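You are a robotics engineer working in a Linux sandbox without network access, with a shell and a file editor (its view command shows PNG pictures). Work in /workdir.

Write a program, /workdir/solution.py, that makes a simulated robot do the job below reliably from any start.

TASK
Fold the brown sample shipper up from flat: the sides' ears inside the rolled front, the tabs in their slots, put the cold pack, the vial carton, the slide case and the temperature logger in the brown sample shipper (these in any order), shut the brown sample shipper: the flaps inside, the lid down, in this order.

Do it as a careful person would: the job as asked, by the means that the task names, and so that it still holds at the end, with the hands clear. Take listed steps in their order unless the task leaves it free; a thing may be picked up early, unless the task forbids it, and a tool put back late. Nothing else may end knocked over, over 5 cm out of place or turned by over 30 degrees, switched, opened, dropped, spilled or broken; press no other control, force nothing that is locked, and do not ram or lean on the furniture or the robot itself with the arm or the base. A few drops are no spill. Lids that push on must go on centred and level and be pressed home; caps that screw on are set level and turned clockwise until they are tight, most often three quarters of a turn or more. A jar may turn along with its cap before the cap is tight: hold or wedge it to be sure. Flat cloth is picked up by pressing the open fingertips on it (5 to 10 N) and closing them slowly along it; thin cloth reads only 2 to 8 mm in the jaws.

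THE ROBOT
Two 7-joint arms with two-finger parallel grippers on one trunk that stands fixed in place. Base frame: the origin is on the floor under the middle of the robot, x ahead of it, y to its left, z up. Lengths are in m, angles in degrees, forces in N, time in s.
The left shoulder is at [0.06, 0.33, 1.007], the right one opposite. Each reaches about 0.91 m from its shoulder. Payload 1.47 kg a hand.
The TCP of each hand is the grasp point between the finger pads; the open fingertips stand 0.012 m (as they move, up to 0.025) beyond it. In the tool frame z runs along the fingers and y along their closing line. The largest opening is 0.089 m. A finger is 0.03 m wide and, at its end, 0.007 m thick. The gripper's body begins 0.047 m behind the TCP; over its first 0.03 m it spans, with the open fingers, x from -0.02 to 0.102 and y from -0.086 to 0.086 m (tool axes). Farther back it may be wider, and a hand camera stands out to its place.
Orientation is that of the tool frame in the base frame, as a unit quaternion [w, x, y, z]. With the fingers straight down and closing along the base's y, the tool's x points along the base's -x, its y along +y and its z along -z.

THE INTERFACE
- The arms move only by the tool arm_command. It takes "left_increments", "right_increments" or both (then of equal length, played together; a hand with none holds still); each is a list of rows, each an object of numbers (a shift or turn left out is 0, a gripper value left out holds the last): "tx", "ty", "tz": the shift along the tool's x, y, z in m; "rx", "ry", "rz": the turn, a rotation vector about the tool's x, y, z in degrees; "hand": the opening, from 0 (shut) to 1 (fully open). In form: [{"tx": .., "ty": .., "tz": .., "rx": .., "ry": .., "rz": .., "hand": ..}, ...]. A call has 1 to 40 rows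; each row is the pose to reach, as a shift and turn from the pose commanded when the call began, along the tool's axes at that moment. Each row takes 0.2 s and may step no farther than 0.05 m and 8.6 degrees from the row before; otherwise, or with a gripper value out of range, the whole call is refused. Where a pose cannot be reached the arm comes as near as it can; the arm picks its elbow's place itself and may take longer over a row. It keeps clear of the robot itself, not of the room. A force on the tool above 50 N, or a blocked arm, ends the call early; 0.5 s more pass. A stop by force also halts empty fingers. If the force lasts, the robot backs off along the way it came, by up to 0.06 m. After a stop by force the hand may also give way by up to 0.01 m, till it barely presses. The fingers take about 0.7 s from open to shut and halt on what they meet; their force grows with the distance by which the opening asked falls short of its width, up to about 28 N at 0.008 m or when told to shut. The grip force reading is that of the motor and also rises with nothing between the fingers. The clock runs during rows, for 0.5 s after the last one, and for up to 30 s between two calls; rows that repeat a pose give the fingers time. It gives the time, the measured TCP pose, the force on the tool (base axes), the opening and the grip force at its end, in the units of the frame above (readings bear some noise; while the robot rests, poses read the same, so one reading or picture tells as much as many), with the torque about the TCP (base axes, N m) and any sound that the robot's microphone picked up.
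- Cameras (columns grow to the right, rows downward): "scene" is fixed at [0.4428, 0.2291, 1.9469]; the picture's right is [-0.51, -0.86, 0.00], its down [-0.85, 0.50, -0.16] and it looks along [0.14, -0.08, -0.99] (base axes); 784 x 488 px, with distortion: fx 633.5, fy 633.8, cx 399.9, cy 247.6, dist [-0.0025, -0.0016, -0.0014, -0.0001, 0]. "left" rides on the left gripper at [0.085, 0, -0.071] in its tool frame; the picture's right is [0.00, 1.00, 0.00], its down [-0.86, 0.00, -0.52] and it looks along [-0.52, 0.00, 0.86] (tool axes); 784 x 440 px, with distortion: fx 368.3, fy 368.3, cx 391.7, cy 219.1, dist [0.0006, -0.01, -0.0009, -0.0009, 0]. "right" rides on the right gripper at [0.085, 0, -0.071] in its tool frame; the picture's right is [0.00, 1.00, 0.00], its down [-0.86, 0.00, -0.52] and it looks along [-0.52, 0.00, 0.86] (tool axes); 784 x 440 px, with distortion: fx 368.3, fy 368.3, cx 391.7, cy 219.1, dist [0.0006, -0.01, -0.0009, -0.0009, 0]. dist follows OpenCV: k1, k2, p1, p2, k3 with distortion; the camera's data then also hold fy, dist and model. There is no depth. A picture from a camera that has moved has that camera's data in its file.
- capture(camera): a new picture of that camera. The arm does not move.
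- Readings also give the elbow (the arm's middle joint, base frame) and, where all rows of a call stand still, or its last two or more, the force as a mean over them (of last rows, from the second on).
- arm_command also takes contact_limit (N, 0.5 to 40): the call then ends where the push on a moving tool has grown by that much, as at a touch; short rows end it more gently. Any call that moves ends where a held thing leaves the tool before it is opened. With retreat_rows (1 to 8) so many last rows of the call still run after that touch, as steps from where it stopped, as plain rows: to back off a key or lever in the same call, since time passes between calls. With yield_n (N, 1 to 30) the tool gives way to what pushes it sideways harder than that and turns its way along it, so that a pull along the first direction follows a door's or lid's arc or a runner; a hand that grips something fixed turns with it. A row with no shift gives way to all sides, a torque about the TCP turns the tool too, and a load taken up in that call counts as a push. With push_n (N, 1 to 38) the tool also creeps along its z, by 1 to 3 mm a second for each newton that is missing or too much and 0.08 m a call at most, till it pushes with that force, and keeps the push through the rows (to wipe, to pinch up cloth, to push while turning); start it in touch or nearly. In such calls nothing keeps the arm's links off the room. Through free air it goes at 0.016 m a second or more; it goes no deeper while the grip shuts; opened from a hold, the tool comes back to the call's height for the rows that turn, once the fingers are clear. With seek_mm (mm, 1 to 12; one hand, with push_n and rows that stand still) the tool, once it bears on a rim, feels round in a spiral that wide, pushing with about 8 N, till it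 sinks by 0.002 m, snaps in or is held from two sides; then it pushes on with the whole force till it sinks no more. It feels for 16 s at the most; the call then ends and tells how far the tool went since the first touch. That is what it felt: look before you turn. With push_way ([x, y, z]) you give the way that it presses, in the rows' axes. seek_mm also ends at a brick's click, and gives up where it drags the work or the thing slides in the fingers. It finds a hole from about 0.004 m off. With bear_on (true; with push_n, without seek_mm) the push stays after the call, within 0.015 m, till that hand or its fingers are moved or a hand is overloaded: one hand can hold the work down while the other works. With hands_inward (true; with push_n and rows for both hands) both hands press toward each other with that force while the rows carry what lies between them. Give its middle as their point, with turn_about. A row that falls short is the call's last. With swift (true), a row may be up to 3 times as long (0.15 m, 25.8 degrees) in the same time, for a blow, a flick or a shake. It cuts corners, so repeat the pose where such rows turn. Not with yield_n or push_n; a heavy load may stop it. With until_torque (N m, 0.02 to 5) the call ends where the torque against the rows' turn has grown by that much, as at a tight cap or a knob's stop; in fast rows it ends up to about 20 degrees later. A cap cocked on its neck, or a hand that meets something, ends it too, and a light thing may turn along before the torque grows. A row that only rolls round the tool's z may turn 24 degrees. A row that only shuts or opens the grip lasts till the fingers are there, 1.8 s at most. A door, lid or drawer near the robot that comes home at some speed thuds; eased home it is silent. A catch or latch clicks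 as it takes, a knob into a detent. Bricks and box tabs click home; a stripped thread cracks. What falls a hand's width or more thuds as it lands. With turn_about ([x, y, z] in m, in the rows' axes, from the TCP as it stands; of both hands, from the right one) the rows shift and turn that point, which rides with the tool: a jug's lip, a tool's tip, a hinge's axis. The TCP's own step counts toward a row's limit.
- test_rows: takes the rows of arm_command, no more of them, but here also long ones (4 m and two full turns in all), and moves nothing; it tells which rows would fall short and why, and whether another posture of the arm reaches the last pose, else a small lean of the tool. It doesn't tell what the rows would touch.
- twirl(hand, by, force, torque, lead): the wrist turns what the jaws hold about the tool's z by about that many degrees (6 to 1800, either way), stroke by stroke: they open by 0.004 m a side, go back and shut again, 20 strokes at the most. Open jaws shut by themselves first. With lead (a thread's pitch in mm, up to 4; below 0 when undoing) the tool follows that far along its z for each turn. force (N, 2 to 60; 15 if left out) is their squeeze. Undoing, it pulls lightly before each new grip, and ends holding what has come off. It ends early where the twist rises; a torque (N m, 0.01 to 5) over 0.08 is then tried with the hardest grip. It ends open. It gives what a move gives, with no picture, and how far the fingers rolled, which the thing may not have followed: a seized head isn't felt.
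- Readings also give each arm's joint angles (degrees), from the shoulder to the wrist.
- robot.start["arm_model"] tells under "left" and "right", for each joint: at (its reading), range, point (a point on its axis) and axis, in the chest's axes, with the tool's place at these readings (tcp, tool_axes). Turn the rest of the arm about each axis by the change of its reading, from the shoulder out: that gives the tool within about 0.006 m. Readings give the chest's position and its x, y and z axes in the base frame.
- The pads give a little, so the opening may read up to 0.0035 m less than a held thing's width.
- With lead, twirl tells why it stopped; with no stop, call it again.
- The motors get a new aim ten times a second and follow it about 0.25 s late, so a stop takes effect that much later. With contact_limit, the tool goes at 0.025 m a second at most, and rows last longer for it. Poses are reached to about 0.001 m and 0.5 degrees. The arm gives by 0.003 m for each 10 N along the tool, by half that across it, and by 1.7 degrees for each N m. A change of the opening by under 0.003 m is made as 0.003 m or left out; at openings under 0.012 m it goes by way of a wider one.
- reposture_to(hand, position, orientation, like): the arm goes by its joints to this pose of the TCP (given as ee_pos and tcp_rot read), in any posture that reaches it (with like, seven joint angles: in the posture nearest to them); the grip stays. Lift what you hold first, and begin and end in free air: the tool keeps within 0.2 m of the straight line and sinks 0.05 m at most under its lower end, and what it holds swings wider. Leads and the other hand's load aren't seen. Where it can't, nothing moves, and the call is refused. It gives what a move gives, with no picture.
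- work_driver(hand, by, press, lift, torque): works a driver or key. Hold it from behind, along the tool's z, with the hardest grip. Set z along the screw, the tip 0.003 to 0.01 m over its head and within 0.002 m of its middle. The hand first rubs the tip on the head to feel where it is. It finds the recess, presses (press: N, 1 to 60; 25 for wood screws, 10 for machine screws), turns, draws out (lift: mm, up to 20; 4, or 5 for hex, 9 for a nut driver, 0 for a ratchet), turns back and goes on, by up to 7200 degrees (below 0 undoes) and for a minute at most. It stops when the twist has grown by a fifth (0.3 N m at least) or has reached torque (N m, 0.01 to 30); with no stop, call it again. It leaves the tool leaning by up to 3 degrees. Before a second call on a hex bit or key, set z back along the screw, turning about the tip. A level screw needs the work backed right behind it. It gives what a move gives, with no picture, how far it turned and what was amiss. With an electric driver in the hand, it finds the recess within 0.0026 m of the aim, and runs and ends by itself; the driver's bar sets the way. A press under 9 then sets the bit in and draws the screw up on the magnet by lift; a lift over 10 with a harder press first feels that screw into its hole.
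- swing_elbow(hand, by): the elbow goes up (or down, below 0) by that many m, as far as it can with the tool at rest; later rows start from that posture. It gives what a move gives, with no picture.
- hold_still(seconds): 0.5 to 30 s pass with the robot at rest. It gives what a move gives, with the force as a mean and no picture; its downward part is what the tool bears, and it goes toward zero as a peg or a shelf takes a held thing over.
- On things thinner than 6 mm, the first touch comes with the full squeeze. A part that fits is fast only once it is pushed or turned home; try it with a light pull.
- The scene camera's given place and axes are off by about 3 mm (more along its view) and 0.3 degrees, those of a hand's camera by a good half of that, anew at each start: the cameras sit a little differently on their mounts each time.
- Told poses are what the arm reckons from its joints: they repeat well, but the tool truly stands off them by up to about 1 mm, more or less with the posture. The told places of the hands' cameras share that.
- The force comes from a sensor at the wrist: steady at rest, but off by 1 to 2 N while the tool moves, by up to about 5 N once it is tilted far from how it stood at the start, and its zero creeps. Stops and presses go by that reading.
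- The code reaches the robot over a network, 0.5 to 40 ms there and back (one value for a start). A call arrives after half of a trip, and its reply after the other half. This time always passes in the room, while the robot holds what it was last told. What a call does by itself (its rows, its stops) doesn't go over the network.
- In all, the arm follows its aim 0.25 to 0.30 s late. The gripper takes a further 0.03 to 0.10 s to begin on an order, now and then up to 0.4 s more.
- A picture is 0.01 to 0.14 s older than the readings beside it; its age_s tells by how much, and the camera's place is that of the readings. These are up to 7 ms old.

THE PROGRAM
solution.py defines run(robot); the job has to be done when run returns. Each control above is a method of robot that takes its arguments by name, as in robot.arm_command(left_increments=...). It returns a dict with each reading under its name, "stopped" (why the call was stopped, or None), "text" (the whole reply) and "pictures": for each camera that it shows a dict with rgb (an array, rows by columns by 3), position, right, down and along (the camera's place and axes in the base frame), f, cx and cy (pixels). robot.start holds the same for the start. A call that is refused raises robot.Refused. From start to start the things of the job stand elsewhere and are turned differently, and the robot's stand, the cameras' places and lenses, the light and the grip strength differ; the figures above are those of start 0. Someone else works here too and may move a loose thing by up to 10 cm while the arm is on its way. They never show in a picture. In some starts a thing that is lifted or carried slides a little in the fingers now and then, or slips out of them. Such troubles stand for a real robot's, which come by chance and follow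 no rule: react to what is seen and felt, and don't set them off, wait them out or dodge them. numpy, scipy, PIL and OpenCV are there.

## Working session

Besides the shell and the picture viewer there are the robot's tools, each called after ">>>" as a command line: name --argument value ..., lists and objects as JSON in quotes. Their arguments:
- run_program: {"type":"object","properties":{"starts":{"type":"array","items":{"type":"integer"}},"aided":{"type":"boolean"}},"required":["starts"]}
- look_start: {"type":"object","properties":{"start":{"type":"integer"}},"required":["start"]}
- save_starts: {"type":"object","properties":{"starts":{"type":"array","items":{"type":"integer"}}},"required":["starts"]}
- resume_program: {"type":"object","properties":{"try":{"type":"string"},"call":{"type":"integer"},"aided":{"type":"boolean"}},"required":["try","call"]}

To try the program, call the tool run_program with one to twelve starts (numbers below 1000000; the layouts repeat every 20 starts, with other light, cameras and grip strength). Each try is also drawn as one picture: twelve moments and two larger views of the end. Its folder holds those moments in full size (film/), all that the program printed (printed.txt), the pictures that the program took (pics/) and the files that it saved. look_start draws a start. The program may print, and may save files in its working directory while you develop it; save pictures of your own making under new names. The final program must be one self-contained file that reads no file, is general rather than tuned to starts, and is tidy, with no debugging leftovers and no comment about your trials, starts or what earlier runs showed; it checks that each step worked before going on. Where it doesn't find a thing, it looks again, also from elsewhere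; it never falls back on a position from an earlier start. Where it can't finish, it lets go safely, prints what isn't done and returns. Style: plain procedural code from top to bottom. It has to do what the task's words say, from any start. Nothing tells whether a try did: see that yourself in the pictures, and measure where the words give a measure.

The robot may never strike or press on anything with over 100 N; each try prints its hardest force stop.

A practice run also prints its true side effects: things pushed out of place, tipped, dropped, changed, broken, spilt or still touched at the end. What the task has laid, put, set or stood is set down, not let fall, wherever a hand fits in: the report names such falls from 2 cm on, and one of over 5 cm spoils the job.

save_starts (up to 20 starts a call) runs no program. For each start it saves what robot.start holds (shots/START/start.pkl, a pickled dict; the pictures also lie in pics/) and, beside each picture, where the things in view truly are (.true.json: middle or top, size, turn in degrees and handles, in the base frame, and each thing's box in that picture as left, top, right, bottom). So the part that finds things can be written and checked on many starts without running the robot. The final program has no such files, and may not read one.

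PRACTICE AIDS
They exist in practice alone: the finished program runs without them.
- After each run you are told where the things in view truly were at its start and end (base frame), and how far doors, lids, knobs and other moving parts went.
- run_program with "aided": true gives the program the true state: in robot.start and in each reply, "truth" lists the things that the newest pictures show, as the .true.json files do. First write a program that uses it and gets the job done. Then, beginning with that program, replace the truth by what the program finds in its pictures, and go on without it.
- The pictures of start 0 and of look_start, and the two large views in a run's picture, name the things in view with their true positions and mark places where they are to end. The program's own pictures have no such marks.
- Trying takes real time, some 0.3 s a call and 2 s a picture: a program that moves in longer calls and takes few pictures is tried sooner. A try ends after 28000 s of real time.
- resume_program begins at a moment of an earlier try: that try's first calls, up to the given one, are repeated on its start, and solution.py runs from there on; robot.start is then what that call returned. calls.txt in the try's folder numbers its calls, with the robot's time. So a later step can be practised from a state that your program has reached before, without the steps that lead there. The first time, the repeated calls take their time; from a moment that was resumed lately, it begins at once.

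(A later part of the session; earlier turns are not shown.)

```bash
cd /workdir && wc -l core.py see.py fold.py load.py lid.py main.py && cat see.py
```

```text
  263 core.py
  320 see.py
  362 fold.py
  213 load.py
  191 lid.py
   70 main.py
 1419 total


def both_sides(*points):
    return list(points) + [(-u, v) for u, v in points]


def blank_panels():
    """Each panel of the blank: its parent, a point on its crease, the way it points when flat, and its outline."""
    panels = {
        'base': (None, (0, 0), U, both_sides((76.5, -91.5), (76.5, 91.5))),
        'front': ('base', (0, -91.5), -V, both_sides((77.5, -91.5), (77.5, -136.5))),
        'roof': ('front', (0, -136.5), -V, both_sides((73, -136.5), (73, -143.3))),
        'inner': ('roof', (0, -143.3), -V, both_sides((73, -143.3), (71, -185.5))),
        'back': ('base', (0, 91.5), V, both_sides((76, 91.5), (76, 136.5))),
        'lid': ('back', (0, 136.5), V, both_sides((71.5, 136.5), (71.5, 309.5))),
        'flap': ('lid', (0, 309.5), V, both_sides((66, 309.5), (55, 345.5))),
    }
    for su, side in ((-1, 'near'), (1, 'far')):
        for name, parent, hinge, out, outline in (
            ('side', 'base', (76.5, 0), su * U, [(76.5, -88.3), (121, -88.3), (121, 88.3), (76.5, 88.3)]),
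            ('front ear', side + ' side', (0, -88.3), -V, [(79, -88.3), (119.5, -88.3), (119.5, -127), (109, -146), (79, -146)]),
            ('back ear', side + ' side', (0, 88.3), V, [(79, 88.3), (119.5, 88.3), (119.5, 121.5), (109, 140.5), (79, 140.5)]),
            ('tab', 'inner', (0, -185.5), -V, [(24, -185.5), (59, -185.5), (59, -188), (24, -188)]),
            ('wing', 'lid', (71.5, 0), su * U, [(71.5, 140.5), (85, 146), (97.5, 161), (108.5, 182), (108.5, 288), (71.5, 302)]),
        ):
            panels[side + ' ' + name] = (parent, (su * hinge[0], hinge[1]), out, [(su * u, v) for u, v in outline])
    return panels


PANELS = blank_panels()
STRAY = 2500
LEAST_MATCH = {'shipper': 0.6} | {name: 0.25 for name in ITEMS}
BEARINGS = np.array([(cosd(a), sind(a)) for a in range(0, 360, 15)]).T
# How each thing's chroma (log red/green, log green/blue) differs from the table's.
TINT = {
    'shipper': vec(0.12, 0.14), 'cold pack': vec(-0.52, -0.5), 'vial carton': vec(0.08, 0.64),
    'slide case': vec(-0.65, 0.23), 'temperature logger': vec(0.46, 0.44),
}


def solids(thing):
    """A thing as convex sets of corners, each marked as firm or as the room that a loose panel may take."""
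    if thing in ITEMS:
        return [(np.array([(x, y, z) for x in (-0.5, 0.5) for y in (-0.5, 0.5) for z in (0, 1)]) * ITEMS[thing]['size'], True)]
    found = []
    for name, panel in PANELS.items():
        corners, firm = np.array([(u, v, w) for u, v in panel[3] for w in (0, 3)], float), True
        while name:
            angles, (name, hinge, out, _) = S['folds'].get(name, (0,)), PANELS[name]
            corners = np.vstack([(corners - (*hinge, 1.5)) @ rot(np.cross(out, W), a).T + (*hinge, 1.5) for a in angles])
            firm = firm and len(angles) == 1
        found.append((corners, firm))
    return found


def placed(points, place):
    """Points of a thing in the base frame; a place is x, y and yaw on the table."""
    return points @ rot(Z, place[2]).T + (place[0], place[1], TABLE)


def take_picture(camera):
    picture = S['robot'].capture(camera=camera)['pictures'][camera]
    return prepared(picture, camera)  #DBG
def prepared(picture, camera):  #DBG
    logs = np.log(cv2.GaussianBlur(picture['rgb'].astype(np.float32), (0, 0), 0.8) + 12)
    return picture | {'name': camera, 'chroma': logs[..., :2] - logs[..., 1:]}


def in_camera(picture, points):
    """Points of the base frame in a camera's axes, corrected for how the camera sits on its mount."""
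    mount, frame = S['mount'][picture['name']], np.column_stack([picture[key] for key in ('right', 'down', 'along')])
    return ((points - np.array(picture['position']) * 1000) @ frame + mount[:3]) @ Rotation.from_rotvec(mount[3:], degrees=True).as_matrix()


def rays(local):
    return local[..., :2] / np.maximum(local[..., 2:], 1)


def chroma_at(picture, ray):
    """The picture's chroma along a grid of rays; not a number outside the picture."""
    x, y = np.moveaxis(np.clip(ray, -2, 2), -1, 0)
    (k1, k2, p1, p2, k3), r = picture.get('dist', np.zeros(5)), x * x + y * y
    gain = 1 + r * (k1 + r * (k2 + r * k3))
    column = picture['f'] * (x * gain + 2 * p1 * x * y + p2 * (r + 2 * x * x)) + picture['cx'] - 0.5
    row = picture.get('fy', picture['f']) * (y * gain + 2 * p2 * x * y + p1 * (r + 2 * y * y)) + picture['cy'] - 0.5
    return cv2.remap(picture['chroma'], column.astype(np.float32), row.astype(np.float32), cv2.INTER_LINEAR, borderValue=(np.nan, np.nan))


def chroma_of(picture, points):
    return chroma_at(picture, rays(in_camera(picture, points)))


def likeness(picture, chroma, thing, strict=False):
    """How far each chroma has gone from the table's toward the thing's (1), and whether it passes for the thing's."""
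    least, most, wide = (0.7, 2, 0.4) if strict else (0.5, 2.5, 0.8 if thing == 'shipper' else 0.45)
    tint, change = TINT[thing], np.nan_to_num(chroma - S['table'][picture['name']], nan=0)
    along, across = change @ tint / (tint @ tint), change @ (tint[1], -tint[0]) / (tint @ tint)
    return along, (along > least) & (along < most) & (np.abs(across) < wide * along)


def grid(x, y, z):
    return np.stack(np.broadcast_arrays(np.asarray(x, float)[:, None], y, z), -1)


def search(picture, thing, x, y, yaws):
    """The place on this grid of the table where the thing's outline best frames its colour, and how well (0 to 1)."""
    cell, height = x[1] - x[0], ITEMS[thing]['size'][2] if thing in ITEMS else 3
    top, foot = (likeness(picture, chroma_of(picture, grid(x, y, TABLE + z)), thing)[1].astype(np.float32) for z in (height, 0))
    shape = solids(thing)
    half = int(max(np.linalg.norm(corners[:, :2], axis=1).max() for corners, _ in shape) / cell) + 8
    best = (-1, None)
    for yaw in yaws:
        mask = np.zeros((2 * half + 1,) * 2, np.uint8)
        for corners, _ in shape:
            cv2.fillConvexPoly(mask, cv2.convexHull(np.round((corners @ rot(Z, yaw).T)[:, 1::-1] / cell + half).astype(np.int32)), 1)
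        within, beyond = (cv2.distanceTransform(side, cv2.DIST_L2, 3) for side in (mask, 1 - mask))
        rim, around = (within > 0) & (within < (3.5 if thing in ITEMS else 8)), (beyond > 1) & (beyond < 7)
        score = cv2.filter2D(top, -1, rim / rim.sum(), borderType=0) - cv2.filter2D(top * foot, -1, around / around.sum(), borderType=0)
        i, j = np.unravel_index(score.argmax(), score.shape)
        best = max(best, (score[i, j], vec(x[i], y[j], yaw)), key=lambda entry: entry[0])
    return best[1], best[0]


def silhouette(picture, thing, place, reach):
    """Points on the firm part of a thing's outline in a picture, their outward normals, and the hulls of its solids."""
    points, normals, hulls = [np.zeros((0, 3))], [np.zeros((0, 2))], []
    for corners, firm in solids(thing):
        local = in_camera(picture, placed(corners, place))
        hull = ConvexHull(rays(local))
        hulls.append(hull.equations)
        for ends, equation in zip(hull.simplices, hull.equations):
            n = int(np.linalg.norm(corners[ends[0]] - corners[ends[1]]) / 4)
            if firm and n > 2 and local[ends, 2].min() > 1:
                points.append(np.linspace(*corners[ends], n + 2)[1:-1])
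                normals.append(np.tile(equation[:2], (n, 1)))
    points, normals = np.vstack(points), np.vstack(normals)
    local = in_camera(picture, placed(points, place))
    probes = rays(local)[:, None] + normals[:, None] * np.linspace(1, reach + 3, 4)[:, None] / local[:, None, 2:]
    free = ~covered(probes, hulls).any(1) & (local[:, 2] > 80)
    return points[free], normals[free], hulls


def covered(ray, hulls, margin=0):
    return np.any([(ray @ hull[:, :2].T + hull[:, 2] < margin).all(-1) for hull in hulls], 0)


def find_edges(picture, thing, place, reach):
    """Outline points for which the picture shows an edge within reach, their normals and the edge's ray along them."""
    points, normals, _ = silhouette(picture, thing, place, reach)
    if not len(points):
        return picture, points, normals, np.zeros(0)
    local = in_camera(picture, placed(points, place))
    pitch = np.maximum(0.5 / picture['f'], 0.4 / local[:, 2])
    offsets = np.arange(-int(reach / 0.4) - 4, int(reach / 0.4) + 5) * pitch[:, None]
    chroma = chroma_at(picture, rays(local)[:, None] + normals[:, None] * offsets[..., None])
    along, alike = likeness(picture, chroma, thing)
    along = np.clip(along, -0.3, 1.6)
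    step = sum(along[:, 4 - k:-4 - k] - np.roll(along, -k, 1)[:, 4:-4] for k in (1, 2, 3))
    step *= alike[:, :-8] & (along[:, 8:] < 0.5) & np.isfinite(chroma[:, 8:, 0]) & (np.abs(offsets[:, 4:-4]) * local[:, 2:] < reach)
    weight = np.maximum(step - 0.8 * step.max(1, keepdims=True), 0) * (np.abs(np.arange(step.shape[1]) - step.argmax(1)[:, None]) < 4)
    good = step.max(1) > 1
    edge = (rays(local) * normals).sum(1) + (weight * offsets[:, 4:-4]).sum(1) / np.maximum(weight.sum(1), 1e-9)
    return picture, points[good], normals[good], edge[good]


def misfit(edges, place):
    """How far, in mm, the found edges lie from the outline at this place."""
    apart = []
    for picture, points, normals, edge in edges:
        local = in_camera(picture, placed(points, place))
        apart.append(((rays(local) * normals).sum(1) - edge) * local[:, 2])
    return np.concatenate(apart)


def fit(pictures, thing, guess, cameras=()):
    """Fits a thing's place to the edges in these pictures, and with it the mounts of the named cameras.

    Also gives how many edge points agree along the thing's width and along its length."""
    spread = np.concatenate([(30, 30, 10)] + [np.repeat((3, 0.3) if name == 'scene' else (1.2, 0.17), 3) for name in cameras])
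    prior = np.r_[guess, np.zeros(6 * len(cameras))]

    def errors(values):
        S['mount'].update(zip(cameras, values[3:].reshape(-1, 6)))
        apart = misfit(edges, values[:3])
        return np.r_[np.sign(apart) * np.sqrt(np.log1p((apart * 8 / reach) ** 2)), (values - prior) / spread * 2]

    values = prior
    for reach in (16, 12, 8, 5):
        edges = [find_edges(picture, thing, values[:3], reach) for picture in pictures]
        values = least_squares(errors, values, x_scale=spread, max_nfev=25).x
        S['mount'].update(zip(cameras, values[3:].reshape(-1, 6)))
    agree = np.abs(misfit(edges, values[:3])) < 1.5
    moved = [np.abs(misfit(edges, values[:3] + shift) - misfit(edges, values[:3])) > 0.6 for shift in rot(Z, values[2]).T[:2]]
    S['edges'] = edges  #DBG
    return values[:3], min((agree & sensed).sum() for sensed in moved)


def free_pose(pictures, name, near):
    """An item's middle and axes, however it lies, from how far its colour reaches to all sides in these pictures."""
    corners, span, views = solids(name)[0][0] - (0, 0, ITEMS[name]['size'][2] / 2), np.arange(-85, 85, 0.5), []
    least = 0.8 if TINT[name] @ TINT['shipper'] > 0 else 0.5
    for picture in pictures:
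        local = in_camera(picture, near)
        ray = rays(local) + grid(span, span, 0)[..., :2] / local[2]
        along, alike = likeness(picture, chroma_at(picture, ray), name)
        ray = ray[cv2.morphologyEx((alike & (along > least)).astype(np.uint8), cv2.MORPH_OPEN, np.ones((6, 6))) > 0]
        if len(ray) > 800:
            views.append((picture, (ray @ BEARINGS).max(0), local[2]))
    if len(views) < 3:
        raise Trouble('the %s is not under the hand' % name)

    def errors(values):
        """The values are the middle, the turn and the radius of the edges; parts of the item may be hidden."""
        radius, apart = values[6], []
        points = values[:3] + Rotation.from_rotvec(values[3:6], degrees=True).apply(corners - radius * np.sign(corners))
        for picture, seen, depth in views:
            local = in_camera(picture, points)
            reach = rays(local) @ BEARINGS
            apart.append(((reach + radius * np.hypot(1, reach) / local[:, 2:]).max(0) - seen) * depth)
        apart = np.concatenate(apart)
        return np.r_[np.where(apart > 0, np.sqrt(np.log1p(apart ** 2)), apart / 2), 2 * max(0, TABLE + radius - points[:, 2].min()), radius - 3]

    turns = [Rotation.from_euler('xyz', (*tilt, yaw), degrees=True) for tilt in ((0, 0), (90, 0), (0, 50), (0, -50)) for yaw in (0, 45, 90, 135)]
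    rough = [least_squares(errors, np.r_[near, turn.as_rotvec(degrees=True), 3], max_nfev=15) for turn in turns]
    fine = [least_squares(errors, result.x, max_nfev=40) for result in sorted(rough, key=lambda result: result.cost)[:4]]
    best = min(fine, key=lambda result: result.cost)
    S['costs'] = [round(r.cost) for r in fine], len(views), round(best.x[6], 1)  #DBG
    if best.cost > 30 * len(views) or best.x[2] > TABLE + 70:
        raise Trouble('what lies under the hand is not the %s' % name)
    return best.x[:3], Rotation.from_rotvec(best.x[3:6], degrees=True).as_matrix()


def stray_card(pictures, place):
    """The largest area, in square mm, that a picture shows as card near the shipper but outside its outline."""
    areas, points = [], placed(grid(np.arange(-170, 170, 2), np.arange(-230, 390, 2), 0), place)
    for picture in pictures:
        local = in_camera(picture, points)
        card = likeness(picture, chroma_at(picture, rays(local)), 'shipper', strict=True)[1] & (local[..., 2] > 80)
        card[card] = ~covered(rays(local[card]), silhouette(picture, 'shipper', place, 0)[2], 3 / local[card][:, 2:])
        areas.append(4 * int(cv2.morphologyEx(card.astype(np.uint8), cv2.MORPH_OPEN, np.ones((3, 3))).sum()))
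    S['strays'] = areas  #DBG
    return max(areas)


def best_match(pictures, thing):
    if thing in ITEMS:
        area = *(middle + np.arange(-340, 340, 1.5) for middle in to_base((0, -150, 0))[:2]), range(0, 180, 6)
    else:
        area = np.arange(0, 1000, 3), np.arange(-500, 800, 3), range(-45, 46, 3)
    return max((search(picture, thing, *area) for picture in pictures), key=lambda match: match[1])


def look_for(thing, pictures):
    """A thing's rough place in these pictures, or failing that in new ones from other places."""
    for hand, x, y in (('right', 480, -130), ('left', 480, 170), ('right', 380, -250), (None, 0, 0)):
        place, score = best_match(pictures, thing)
        log('search', thing, place, round(score, 2))  #DBG
        if score > LEAST_MATCH[thing]:
            return place
        if hand is None:
            raise Trouble('the %s is not to be seen' % thing)
        move({hand: (vec(x, y, 1130), rest_pose(hand)[1], OPEN)})
        pictures = [take_picture(hand)]
        park(hand)


def set_place(place):
    S['place'], S['origin'], S['turn'] = place, vec(place[0], place[1], TABLE), rot(Z, place[2])


def find_shipper():
    """Finds the flat blank, and learns from it each camera's colour cast and how it sits on its mount."""
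    unwind()
    rest()
    pictures = [take_picture(camera) for camera in CAMERAS]
    for picture in pictures:
        S['table'][picture['name']] = np.nanmedian(chroma_of(picture, grid(np.arange(500, 800, 5), np.arange(-400, 600, 5), TABLE)), (0, 1))
    set_place(look_for('shipper', pictures))
    over_lid = in_reach('left', pose((20, 90, 200), rot(V, -20) @ axes(-W, U), gap=OPEN))
    over_front = in_reach('right', (to_base((0, -190, 240)) - (60, 60, 0), rest_pose('right')[1], OPEN))
    move({'left': over_lid, 'right': over_front})
    pictures += [take_picture(hand) for hand in OTHER]
    park('left')
    move({'right': in_reach('right', pose((0, -140, 130), axes(-W, U), gap=OPEN))})
    pictures.append(take_picture('right'))
    middle = placed(grid(np.arange(-55, 56, 5), np.arange(-170, 320, 5), 3), S['place'])
    for camera in CAMERAS:
        chroma = np.vstack([chroma_of(picture, middle) for picture in pictures if picture['name'] == camera])
        card = likeness({'name': camera}, chroma, 'shipper')[1]
        if card.sum() > 100:
            S['table'][camera] = np.median(chroma[card], 0) - TINT['shipper']
    place, support = fit(pictures, 'shipper', S['place'], CAMERAS)
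    if support < 100 or stray_card(pictures, place) > STRAY:
        S['mount'] = {camera: np.zeros(6) for camera in CAMERAS}
        raise Trouble('the pictures of the blank do not agree')
    set_place(place)
    S['home'] = place
    seen('found', support)  #DBG


def shipper_found(shaded=False):
    """Measures where the shipper is now; false if a panel sticks out where it should not.

    The table in an arm's shade can pass for card, so there a well supported outline is enough."""
    pictures = S['pictures'] = [take_picture(camera) for camera in CAMERAS]
    for lost in (False, True):
        guess = best_match(pictures, 'shipper')[0] if lost else S['place']
        place, support = fit(pictures, 'shipper', guess)
        place = place if support >= 20 else guess
        if (stray_card(pictures, place) < STRAY and (support >= 20 or not lost)) or (shaded and support >= 60):
            set_place(place)
            seen('look', support)  #DBG
            return True
        log('look failed', place, support, S['strays'])  #DBG
    return False


def look(shaded=False):
    if not shipper_found(shaded):
        raise Trouble('the shipper does not look as it should')
```

```bash
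cd /workdir && cat load.py
```

```text
def outside(points, half):
    """How far points lie outside a rectangle around the origin; below 0 inside it."""
    out = np.abs(points[..., :2]) - half
    return np.linalg.norm(np.maximum(out, 0), axis=-1) + np.minimum(out.max(-1), 0)


def clearance(points, places):
    """How far these points of the base frame stay from the items at these places."""
    apart = [outside((points - (x, y, 0)) @ rot(Z, yaw), np.divide(ITEMS[name]['size'][:2], 2)).min() for name, (x, y, yaw) in places.items()]
    return min(apart, default=99)


def find_items():
    """The places of all items; those that are loaded go along with the shipper."""
    places = {name: vec(*to_base((*ITEMS[name]['spot'], 0))[:2], S['place'][2] + 90) for name in S['loaded']}
    return places | {name: fit(S['pictures'], name, look_for(name, S['pictures']))[0] for name in ITEMS if name not in places}


def in_shipper_frame(place):
    return to_box((place[0], place[1], TABLE)), rot(Z, place[2] - S['place'][2]) @ U


def from_walls(place):
    return outside(in_shipper_frame(place)[0], WALLS)


def survey(hand, name, near):
    """An item's place from pictures taken around it; notes how high and at what slant it lies."""
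    (p, R), pictures = S['aim'][hand], []
    for by in ((0, 0, 0), (0, 90, 0), (80, 0, 0), (0, -90, 0)):
        move({hand: in_reach(hand, (vec(*(p + R @ by)[:2], TABLE + 135), R, OPEN))})
        pictures.append(take_picture(hand))
    middle, frame = free_pose(pictures + [take_picture('scene')], name, vec(near[0], near[1], TABLE + 20))
    move({hand: (p, R, None)})
    up, high = S['turn'].T @ frame[:, 2] * np.sign(frame[2, 2]), middle[2] - TABLE
    if high > ITEMS[name]['size'][2] / 2 + 3 * (from_walls(middle) < 0) + 4.5:
        S['askew'][name] = (max(high - 10, 3), up)
    along = frame[:, 0] if abs(frame[2, 0]) < abs(frame[2, 1]) else np.cross(frame[:, 1], Z)
    surveyed(name, middle, frame)  #DBG
    return vec(middle[0], middle[1], np.degrees(np.arctan2(along[1], along[0])))


def close_look(hand, name, near):
    """An item's place in a new picture of the hand's camera, taken from the label in the middle of its top."""
    picture, around, (length, width, height) = take_picture(hand), np.arange(-150, 150, 1.5), ITEMS[name]['size']
    guess, score = search(picture, name, near[0] + around, near[1] + around, range(0, 180, 6))
    if score < LEAST_MATCH[name]:
        raise Trouble('the %s is not under the hand' % name)
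    S['askew'].pop(name, None)
    x, y = (np.arange(-side / 2 - 6, side / 2 + 6, 0.4) for side in (length, width))
    top = placed(grid(x, y, height + 3 * (from_walls(guess) < 0)), guess)
    coloured = likeness(picture, chroma_of(picture, top), name)[0] > 0.5
    for outline in cv2.findContours(coloured.astype(np.uint8), cv2.RETR_LIST, cv2.CHAIN_APPROX_NONE)[0]:
        (column, row), sides, turn = cv2.minAreaRect(outline)
        if np.abs(0.4 * np.sort(sides) - (0.5 * width, 0.72 * length)).max() < 3.5:
            middle = placed(vec(x[0] + 0.4 * row, y[0] + 0.4 * column, 0), guess)
            seen_item(name, vec(middle[0], middle[1], guess[2] - (turn + 45) % 90 + 45), score, np.round(0.4 * np.sort(sides) - (0.5 * width, 0.72 * length), 1))  #DBG
            return vec(middle[0], middle[1], guess[2] - (turn + 45) % 90 + 45)
    seen_item(name, guess, score, 'NO LABEL')  #DBG
    return survey(hand, name, guess)


def grip_pose(grip, end, high, gap=None):
    """The pose that holds an item high over one end of its way, the hand's top leaning away from the camera's side."""
    centre, camera, lean = grip[end]
    R = rot(np.cross(camera, W), lean) @ axes(-W, camera)
    point = centre + W * (4.5 + 15 * abs(sind(lean)) + high) + camera * 5 * sind(lean)
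    return in_reach(grip['hand'], pose(point, R, (0, 0, tip_z(grip['width'])), gap), FULL_REACH + 5)


def grip_point(name, centre, along):
    """Where the fingers take an item; one that lies askew is taken higher up and away from the walls."""
    if name not in S['askew']:
        return centre
    return max((centre + by * along for by in (0, 10, -10)), key=lambda point: min(abs(outside(point, WALLS)), 40)) + W * S['askew'][name][0]


def wrist_room(hand, R):
    """How many degrees this orientation is from the ends of the wrist's range."""
    yaw = lean_and_yaw(hand, R)[1] * (1 if hand == 'left' else -1)
    return min(yaw, 315 - yaw)


def finger_room(name, side):
    """How far the fingers stay from the walls and the other items when they take this one by its width (side 1) or its length (0)."""
    half, others = ITEMS[name]['size'][side] / 2, {other: place for other, place in S['items'].items() if other != name}
    fingers = placed(grid((-15, 0, 15), (-half - 18, -half - 7, half + 7, half + 18), 0) @ rot(Z, 90 - 90 * side), S['items'][name])
    return min(clearance(fingers, others), np.abs(outside((fingers - S['origin']) @ S['turn'], WALLS)).min() - 10)


def free_table(name):
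    """A place before the shipper where an item can be set down on its way."""
    others = {other: place for other, place in S['items'].items() if other != name}
    u = max((0, 40, -40, 80), key=lambda u: min(0, clearance(placed(grid((u - 40, u, u + 40), (-185, -150, -115), 0), S['place']), others)))
    return vec(u, -150, 0)


def plan_grip(name, side, goal, steepest):
    """The hand, the least lean and the camera's side at both ends with which an arm takes an item and lays it flat at its goal."""
    plans, (centre, along) = [], in_shipper_frame(S['items'][name] + (0, 0, 90 - 90 * side))
    centre, up = grip_point(name, centre, along), S['askew'].get(name, (0, W))[1]
    for hand, lean, here, there in product(OTHER, range(-15, steepest + 1, 5), (along, -along), (V, -V)):
        level = lean + np.degrees(np.arctan2(up @ here, up[2]))
        tipped = np.clip(level, -15, 45 if there[1] > 0 else steepest if name not in S['askew'] else 15)
        grip = {'hand': hand, 'width': ITEMS[name]['size'][side], 'from': (centre, here, lean), 'to': (goal, there, tipped)}
        ends = [grip_pose(grip, 'from', 30), grip_pose(grip, 'to', 60)]
        far = max(stretch(hand, p, R) for p, R, _ in ends)
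        if far < FULL_REACH and all(wrist_room(hand, R) > 0 for _, R, _ in ends) and abs(up @ np.cross(W, along)) < 0.7:
            yaws = [lean_and_yaw(hand, R)[1] for _, R, _ in ends]
            cost = abs(lean) + abs(level - tipped) + 0.03 * (np.ptp(yaws) + np.abs(yaws).max()) + 4 * (hand == 'left') + 0.3 * max(0, far - REACH)
            plans.append((cost, grip))
    return min(plans, key=lambda plan: plan[0])[1] if plans else None


def choose_grip(name):
    """A grip that takes an item to its spot, or else one that brings it to the free table before the shipper."""
    choices = [(1, vec(*ITEMS[name]['spot'], 3), 30), (1, free_table(name), 45), (0, free_table(name), 45)][name in S['askew']:]
    for choice in sorted(choices, key=lambda choice: -min(finger_room(name, choice[0]), -5)):
        grip = plan_grip(name, *choice)
        if grip:
            return grip
    raise Trouble('the %s is out of reach' % name)


def make_way(hand):
    side = 1 if hand == 'left' else -1
    aside = vec(300, 470 * side, 1130)
    if np.linalg.norm(S['aim'][hand][0] - aside) > 5:
        park(hand)
        move({hand: (aside, rot(Z, 50 * side) @ DOWN, OPEN)})


def pick_up(name):
    """Looks at an item from close by and grips it."""
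    for _ in range(4):
        grip, before, askew = choose_grip(name), S['items'][name], name in S['askew']
        hand, width, (_, here, lean) = grip['hand'], grip['width'], grip['from']
        log(name, hand, grip['from'], grip['to'], width, round(finger_room(name, 1)))  #DBG
        make_way(OTHER[hand])
        move({hand: [grip_pose(grip, 'from', high, width + 10) for high in (115, 80)]})
        place = S['items'][name] = close_look(hand, name, before)
        if np.linalg.norm((place - before)[:2]) < 15 and abs(sind(place[2] - before[2])) < 0.25 and askew == (name in S['askew']):
            break
    else:
        raise Trouble('the %s does not stay in place' % name)
    centre, along = in_shipper_frame(place)
    here = max((rot(W, turn) @ along for turn in (0, 90, 180, 270)), key=lambda way: way @ here)
    grip['from'] = (grip_point(name, centre, here), here, lean)
    move({hand: grip_pose(grip, 'from', 55 if askew or from_walls(place) < 70 else 24, width + 10)})
    if move({hand: grip_pose(grip, 'from', 0)}, contact_limit=4):
        st('met', where(hand, vec(0, 0, tip_z(width))))  #DBG
        move({hand: shifted(hand, (0, 0, 0), width + 3)})
        if move({hand: grip_pose(grip, 'from', 0)}, contact_limit=8):
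            raise Trouble('the fingers met something on the way to the %s' % name)
    move({hand: grip_pose(grip, 'from', 0, width - 9)})
    st('grip', opening(hand))  #DBG
    check_grip(grip, name)
    return grip


def check_grip(grip, name):
    if abs(opening(grip['hand']) - grip['width'] + 1) > 4:
        raise Trouble('the %s is not in the fingers' % name)


def lower_item(grip, name, way):
    """Carries an item along this way and lowers it till it rests; gives how far above its goal that is."""
    move({grip['hand']: way}, step=30, carrying=True)
    st('over', opening(grip['hand']))  #DBG
    check_grip(grip, name)
    move({grip['hand']: grip_pose(grip, 'to', -3.5)}, carrying=True, contact_limit=3)
    st('down', opening(grip['hand']), where(grip['hand'], vec(0, 0, tip_z(grip['width']))))  #DBG
    return (measured(grip['hand'])[0] - grip_pose(grip, 'to', 0)[0])[2]


def carry(name):
    """Sets an item down at its spot in the shipper, or before the shipper; true if it is the spot."""
    grip = pick_up(name)
    hand, (goal, there, lean) = grip['hand'], grip['to']
    S['carrier'], high, at_spot = hand, 95 if name in S['askew'] else 58, goal[2] > 0
    grip['wall'] = (vec(goal[0], -150, 0), there, lean)
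    low = grip['from'][0][1] < -170 and name not in S['askew']
    way = [('from', 8), ('from', 28), ('wall', high)] if low else [('from', 8), ('from', high - grip['from'][0][2] / 2)]
    if lower_item(grip, name, [grip_pose(grip, *point) for point in way + [('to', high - goal[2])]]) > 12 and at_spot:
        S['loaded'], at_spot, over = [], False, grip_pose(grip, 'to', 85)
        grip['to'] = (free_table(name), there, lean)
        lower_item(grip, name, [over, grip_pose(grip, 'to', 85)])
    move({hand: shifted(hand, (0, 0, 0), grip['width'] + 6)})
    S['carrier'] = None
    S['askew'].pop(name, None)
    move({hand: grip_pose(grip, 'to', 80)}, step=20)
    if at_spot:
        S['items'][name] = close_look(hand, name, to_base(goal))
    return at_spot and name not in S['askew']


def load_items():
    """Takes first what lies in or near the shipper, then what leaves the fingers most room."""
    while S['carries'] < 18:
        S['items'], S['carries'] = find_items(), S['carries'] + 1
        left = [name for name in ITEMS if name not in S['loaded']]
        name = max(left, key=lambda name: (-np.digitize(from_walls(S['items'][name]), (0, 85)), finger_room(name, 1)))
        laid = carry(name)
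        rest()
        look()
        centre, along = in_shipper_frame(S['items'][name])
        if laid and np.linalg.norm(centre[:2] - ITEMS[name]['spot']) < 7 and abs(along[0]) < 0.15:
            S['loaded'].append(name)
        if len(S['loaded']) == len(ITEMS):
            return
    raise Trouble('not all items are at their spots')
```

```bash
cd /workdir && cat core.py main.py
```

```text
"""Folds the sample shipper up from flat, loads the four items into it and shuts it.

Lengths are in mm, angles in degrees, forces in N. The shipper's frame lies on the table under the middle of its base:
u points to its far side, v to its lid and w up. S holds the robot, its last reading and what is known of the job.
"""
import re
from itertools import product

import cv2
import numpy as np
from scipy.optimize import least_squares
from scipy.spatial import ConvexHull
from scipy.spatial.transform import Rotation

U, V, W = np.eye(3)
Z = W
DOWN = np.diag([-1.0, 1.0, -1.0])
SHOULDER = {'left': np.array([60.0, 330.0, 1007.0]), 'right': np.array([60.0, -330.0, 1007.0])}
OTHER = {'left': 'right', 'right': 'left'}
REACH, FULL_REACH = 610.0, 638.0
POSTURE = [40, -45, -21, 122, -15, 99, -143]
OPEN = 89.0
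TABLE = 850.0
CAMERAS = ('scene', 'left', 'right')
ITEMS = {
    'cold pack': {'size': (75, 45, 17), 'spot': (-27, 38)},
    'vial carton': {'size': (52, 36, 22), 'spot': (32, 50)},
    'slide case': {'size': (82, 30, 17), 'spot': (32, -23)},
    'temperature logger': {'size': (60, 32, 16), 'spot': (-30, -35)},
}
WALLS = (76.5, 89.0)
S = {}


class Trouble(Exception):
    """A step did not work."""


class OutOfReach(Trouble):
    """An arm fell short of a pose."""


def sind(a):
    return np.sin(np.radians(a))


def cosd(a):
    return np.cos(np.radians(a))


def vec(*a):
    return np.array(a, float)


def unit(a):
    return np.asarray(a, float) / np.linalg.norm(a)


def rot(axis, degrees):
    return Rotation.from_rotvec(unit(axis) * np.radians(degrees)).as_matrix()


def axes(z, x):
    z = unit(z)
    x = unit(np.asarray(x, float) - z * (z @ x))
    return np.column_stack([x, np.cross(z, x), z])


def tip_z(gap):
    """How far the fingertips stand beyond the TCP at this opening."""
    return np.sqrt(55.0 ** 2 - (gap / 2 - 9) ** 2) - 29.6


TIP = vec(0, 0, tip_z(0))
NOSE = vec(-15, 0, tip_z(0))


def measured(hand):
    w, x, y, z = S['reading'][hand + '_tcp_rot']
    return np.array(S['reading'][hand + '_ee_pos']) * 1000, Rotation.from_quat([x, y, z, w]).as_matrix()


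def force(hand):
    """Force on the tool in the shipper's axes."""
    return S['turn'].T @ S['reading'][hand + '_ft_force']


def opening(hand):
    return S['reading'][hand + '_grip_width'] * 1000


def lean_and_yaw(hand, R):
    """Splits an orientation into its lean and a yaw within the range of this arm's wrist."""
    z = R[:, 2]
    axis = np.cross(-Z, z)
    size = np.linalg.norm(axis)
    lean = axis / size * np.arctan2(size, -z[2]) if size > 1e-9 else np.zeros(3)
    x = Rotation.from_rotvec(-lean).apply(R[:, 0])
    yaw = np.degrees(np.arctan2(-x[1], -x[0]))
    return lean, (yaw + 45) % 360 - 45 if hand == 'left' else 45 - (45 - yaw) % 360


def between(hand, a, b, t):
    (lean_a, yaw_a), (lean_b, yaw_b) = lean_and_yaw(hand, a[1]), lean_and_yaw(hand, b[1])
    lean = Rotation.from_rotvec(lean_a + (lean_b - lean_a) * t).as_matrix()
    return a[0] + (b[0] - a[0]) * t, lean @ rot(Z, yaw_a + (yaw_b - yaw_a) * t) @ DOWN


def rows_needed(hand, a, b, step, turn):
    way = [between(hand, a, b, t)[1] for t in np.linspace(0, 1, 9)]
    angle = 8 * max(np.degrees(Rotation.from_matrix(p.T @ q).magnitude()) for p, q in zip(way, way[1:]))
    return max(np.linalg.norm(b[0] - a[0]) / step, angle / turn)


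def increment(hand, p, R):
    p0, R0 = S['aim'][hand]
    numbers = np.r_[R0.T @ (p - p0) / 1000, Rotation.from_matrix(R0.T @ R).as_rotvec(degrees=True)]
    return dict(zip(('tx', 'ty', 'tz', 'rx', 'ry', 'rz'), numbers.tolist()))


def can_reach(hand, way):
    return 'fall short' not in S['robot'].test_rows(**{hand + '_increments': [increment(hand, p, R) for p, R, _ in way]})['text']


def move(ways, step=40.0, turn=8.0, carrying=False, **options):
    """Takes each hand through its poses (position, orientation, opening or None); true if it ended at a touch."""
    ways = {hand: way if isinstance(way, list) else [way] for hand, way in ways.items()}
    rows, legs, last = {hand: [] for hand in ways}, [], dict(S['aim'])
    for i in range(max(len(way) for way in ways.values())):
        goal = {hand: way[min(i, len(way) - 1)] for hand, way in ways.items()}
        n = int(np.ceil(max(1, max(rows_needed(hand, last[hand], goal[hand], step, turn) for hand in ways) - 1e-6)))
        legs += [i] * n
        for hand in ways:
            rows[hand] += [between(hand, last[hand], goal[hand], j / n) + (goal[hand][2],) for j in range(1, n + 1)]
            last[hand] = goal[hand]
    for first in range(0, len(legs), 40):
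        call = {}
        for hand in ways:
            part = rows[hand][first:first + 40]
            call[hand + '_increments'] = [increment(hand, p, R) | ({} if gap is None else {'hand': min(gap / OPEN, 1.0)}) for p, R, gap in part]
            S['aim'][hand] = part[-1][:2]
        reply = S['reading'] = S['robot'].arm_command(**call, **options)
        heard(reply, ways, options)  #DBG
        stopped = reply['stopped'] or ''
        S['clicks'] += str(reply.get('heard', '')).count('click')
        still = {hand: [S['aim'][hand] + (None,)] for hand in OTHER if hand not in ways}
        short = [hand for hand in ways if any(hand + ' hand out of reach' in key for key in reply)]
        for hand in OTHER if stopped else short:
            S['aim'][hand] = measured(hand)
        if 'left the tool' in stopped and not carrying:
            row = re.search(r'row (\d+)', stopped)
            leg = legs[min(first + int(row.group(1)) - 1, len(legs) - 1) if row else first]
            return move({hand: way[min(leg, len(way) - 1):] for hand, way in (ways | still).items()}, step, turn, **options)
        if stopped and 'contact_limit' in options and 'left the tool' not in stopped:
            return True
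        if stopped:
            raise Trouble(stopped)
        if short:
            raise OutOfReach('the %s hand cannot reach' % short[0])
    return False


def wait(seconds):
    S['reading'] = S['robot'].hold_still(seconds=seconds)
    note(S['reading'])  #DBG


def to_base(point):
    return S['origin'] + S['turn'] @ np.asarray(point, float)


def to_box(point):
    return S['turn'].T @ (np.asarray(point, float) - S['origin'])


def pose(point, R, local=TIP, gap=None):
    """The pose that puts a point of the tool at a point of the shipper's frame; R is in the shipper's axes."""
    R = S['turn'] @ R
    return to_base(point) - R @ np.asarray(local, float), R, gap


def where(hand, local):
    p, R = measured(hand)
    return to_box(p + R @ local)


def shifted(hand, by, gap=None):
    p, R = S['aim'][hand]
    return p + S['turn'] @ np.asarray(by, float), R, gap


def toward_shoulder(hand, point):
    return unit((to_box(SHOULDER[hand]) - point) * vec(1, 1, 0))


def stretch(hand, p, R):
    """How far the wrist is from the shoulder in this pose."""
    d = p - 247 * R[:, 2] - SHOULDER[hand]
    along = d @ R[:, 2]
    return np.hypot(along, np.sqrt(d @ d - along ** 2) - 76)


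def lean_for_reach(hand, points, R, way):
    """The least lean of the hand's top along way that brings the wrist within reach at all these points."""
    for angle in range(0, 41, 2):
        if all(stretch(hand, *pose(point, rot(np.cross(W, way), angle) @ R)[:2]) < REACH for point in points):
            break
    return rot(np.cross(W, way), angle)


def in_reach(hand, goal, limit=REACH):
    """A pose in free air, drawn toward the shoulder as far as the arm needs."""
    p, R, gap = goal
    while stretch(hand, p, R) > limit:
        p = p + 5 * unit((SHOULDER[hand] - p) * vec(1, 1, 0))
    return p, R, gap


def air(hand, *goals):
    """Takes the shut hand through points over the shipper, fingers down; each goal also names the camera's side."""
    move({hand: [in_reach(hand, pose(point, axes(-W, camera), gap=0)) for point, camera in goals]})


def rest_pose(hand):
    """Up and back, from where the hand's camera overlooks the table."""
    side = 1 if hand == 'left' else -1
    return vec(330, 330 * side, 1130), rot(Z, 15 * side) @ DOWN, OPEN


def reposture(hand):
    """Brings an arm to rest by its joints, in the posture that their ranges are reckoned from."""
    p, R, _ = rest_pose(hand)
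    turn = np.roll(Rotation.from_matrix(R).as_quat(), 1)
    S['reading'] = S['robot'].reposture_to(hand=hand, position=(p / 1000).tolist(), orientation=turn.tolist(), like=POSTURE)
    S['aim'] = {hand: measured(hand) for hand in OTHER}
    log('   unwound', hand, S['reading'][hand + '_joint angles'], S['reading']['stopped'])  #DBG


def unwind():
    for hand in OTHER:
        if np.abs(np.subtract(S['reading'][hand + '_joint angles'], POSTURE)).max() > 12:
            reposture(hand)


def park(hand):
    p, R = S['aim'][hand]
    if np.linalg.norm(p - rest_pose(hand)[0]) > 5:
        move({hand: in_reach(hand, (vec(p[0], p[1], max(p[2], 1000)), R, None))})
        try:
            move({hand: rest_pose(hand)})
        except OutOfReach:
            reposture(hand)


def leaving_order():
    """The right hand goes first, unless the left one has come over into its way."""
    return ('left', 'right') if S['aim']['left'][0][1] < -80 else ('right', 'left')


def rest():
    for hand in leaving_order():
        park(hand)
    unwind()


def clear_hands():
    """Sets down or lets go of what the fingers hold and takes both hands away."""
    for hand in ('right', 'left'):
        try:
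            p, R = measured(hand)
            if S['reading'][hand + '_gripper_force'] > 5 and opening(hand) > 1:
                if hand == S['carrier']:
                    move({hand: (vec(p[0], p[1], TABLE + 20), R, None)}, contact_limit=3)
                p, R = measured(hand)
                move({hand: (p, R, opening(hand) + 12)})
            if p[2] < 1020:
                move({hand: in_reach(hand, (p - 70 * R[:, 2], R, None), FULL_REACH)}, step=15)
            park(hand)
        except (Trouble, S['robot'].Refused) as trouble:
            print('The %s hand did not get clear: %s.' % (hand, trouble))
    S['carrier'] = None


def succeeds(step):
    """Does a step and looks at the outcome; after trouble it looks anew and tries again."""
    before = dict(S['folds'])
    for attempt in range(12 if step is load_items else 6):
        try:
            if attempt and step is not find_shipper:
                rest()
                look()
            step()
            rest()
            if shipper_found():
                return True
            S['folds'] = {name: tuple({*angles, *before.get(name, (0,))}) for name, angles in S['folds'].items()}
            print('Trouble: the shipper does not look as it should.')
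        except (Trouble, S['robot'].Refused) as trouble:
            print('Trouble: %s.' % trouble)
            log('TROUBLE', trouble, [(k, S['reading'][k]) for k in S['reading'] if 'joint a' in k or 'ee_pos' in k]); st('end')  #DBG
            clear_hands()
    return False


def run(robot):
    S.clear()
    S.update(robot=robot, reading=robot.start, clicks=0, carries=0, carrier=None, folds={}, loaded=[], askew={}, table={})
    S['mount'] = {camera: np.zeros(6) for camera in CAMERAS}
    S['aim'] = {hand: measured(hand) for hand in OTHER}
    steps = [
        ('find the blank', find_shipper),
        ('raise the far side', raise_far_side),
        ('raise the near side and bend the back ears in', raise_near_side),
        ('bend the front ears in and crease the front', curl_front),
        ('bring the front within reach', draw_nearer),
        ('roll the front and seat its tabs', lock_front),
        ('put the items in', load_items),
        ('make room for the lid', slide_for_creases),
        ('crease the near wing', crease_near_wing),
        ('crease the far wing', crease_far_wing),
        ('crease the flap', crease_flap),
        ('make room for the hands', slide_for_shutting),
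        ('tuck the flaps in and shut the lid', shut_lid),
    ]
    first = begin(robot)  #DBG
    for number, (what, step) in enumerate(steps):
        if number < first: continue  #DBG
        mark(number, what)  #DBG
        if not succeeds(step):
            print('Not done: %s.' % '; '.join(what for what, _ in steps[number:]))
            return
    wait(10); look(); st('end')  #DBG
    print('The shipper is folded, loaded and shut.')
```

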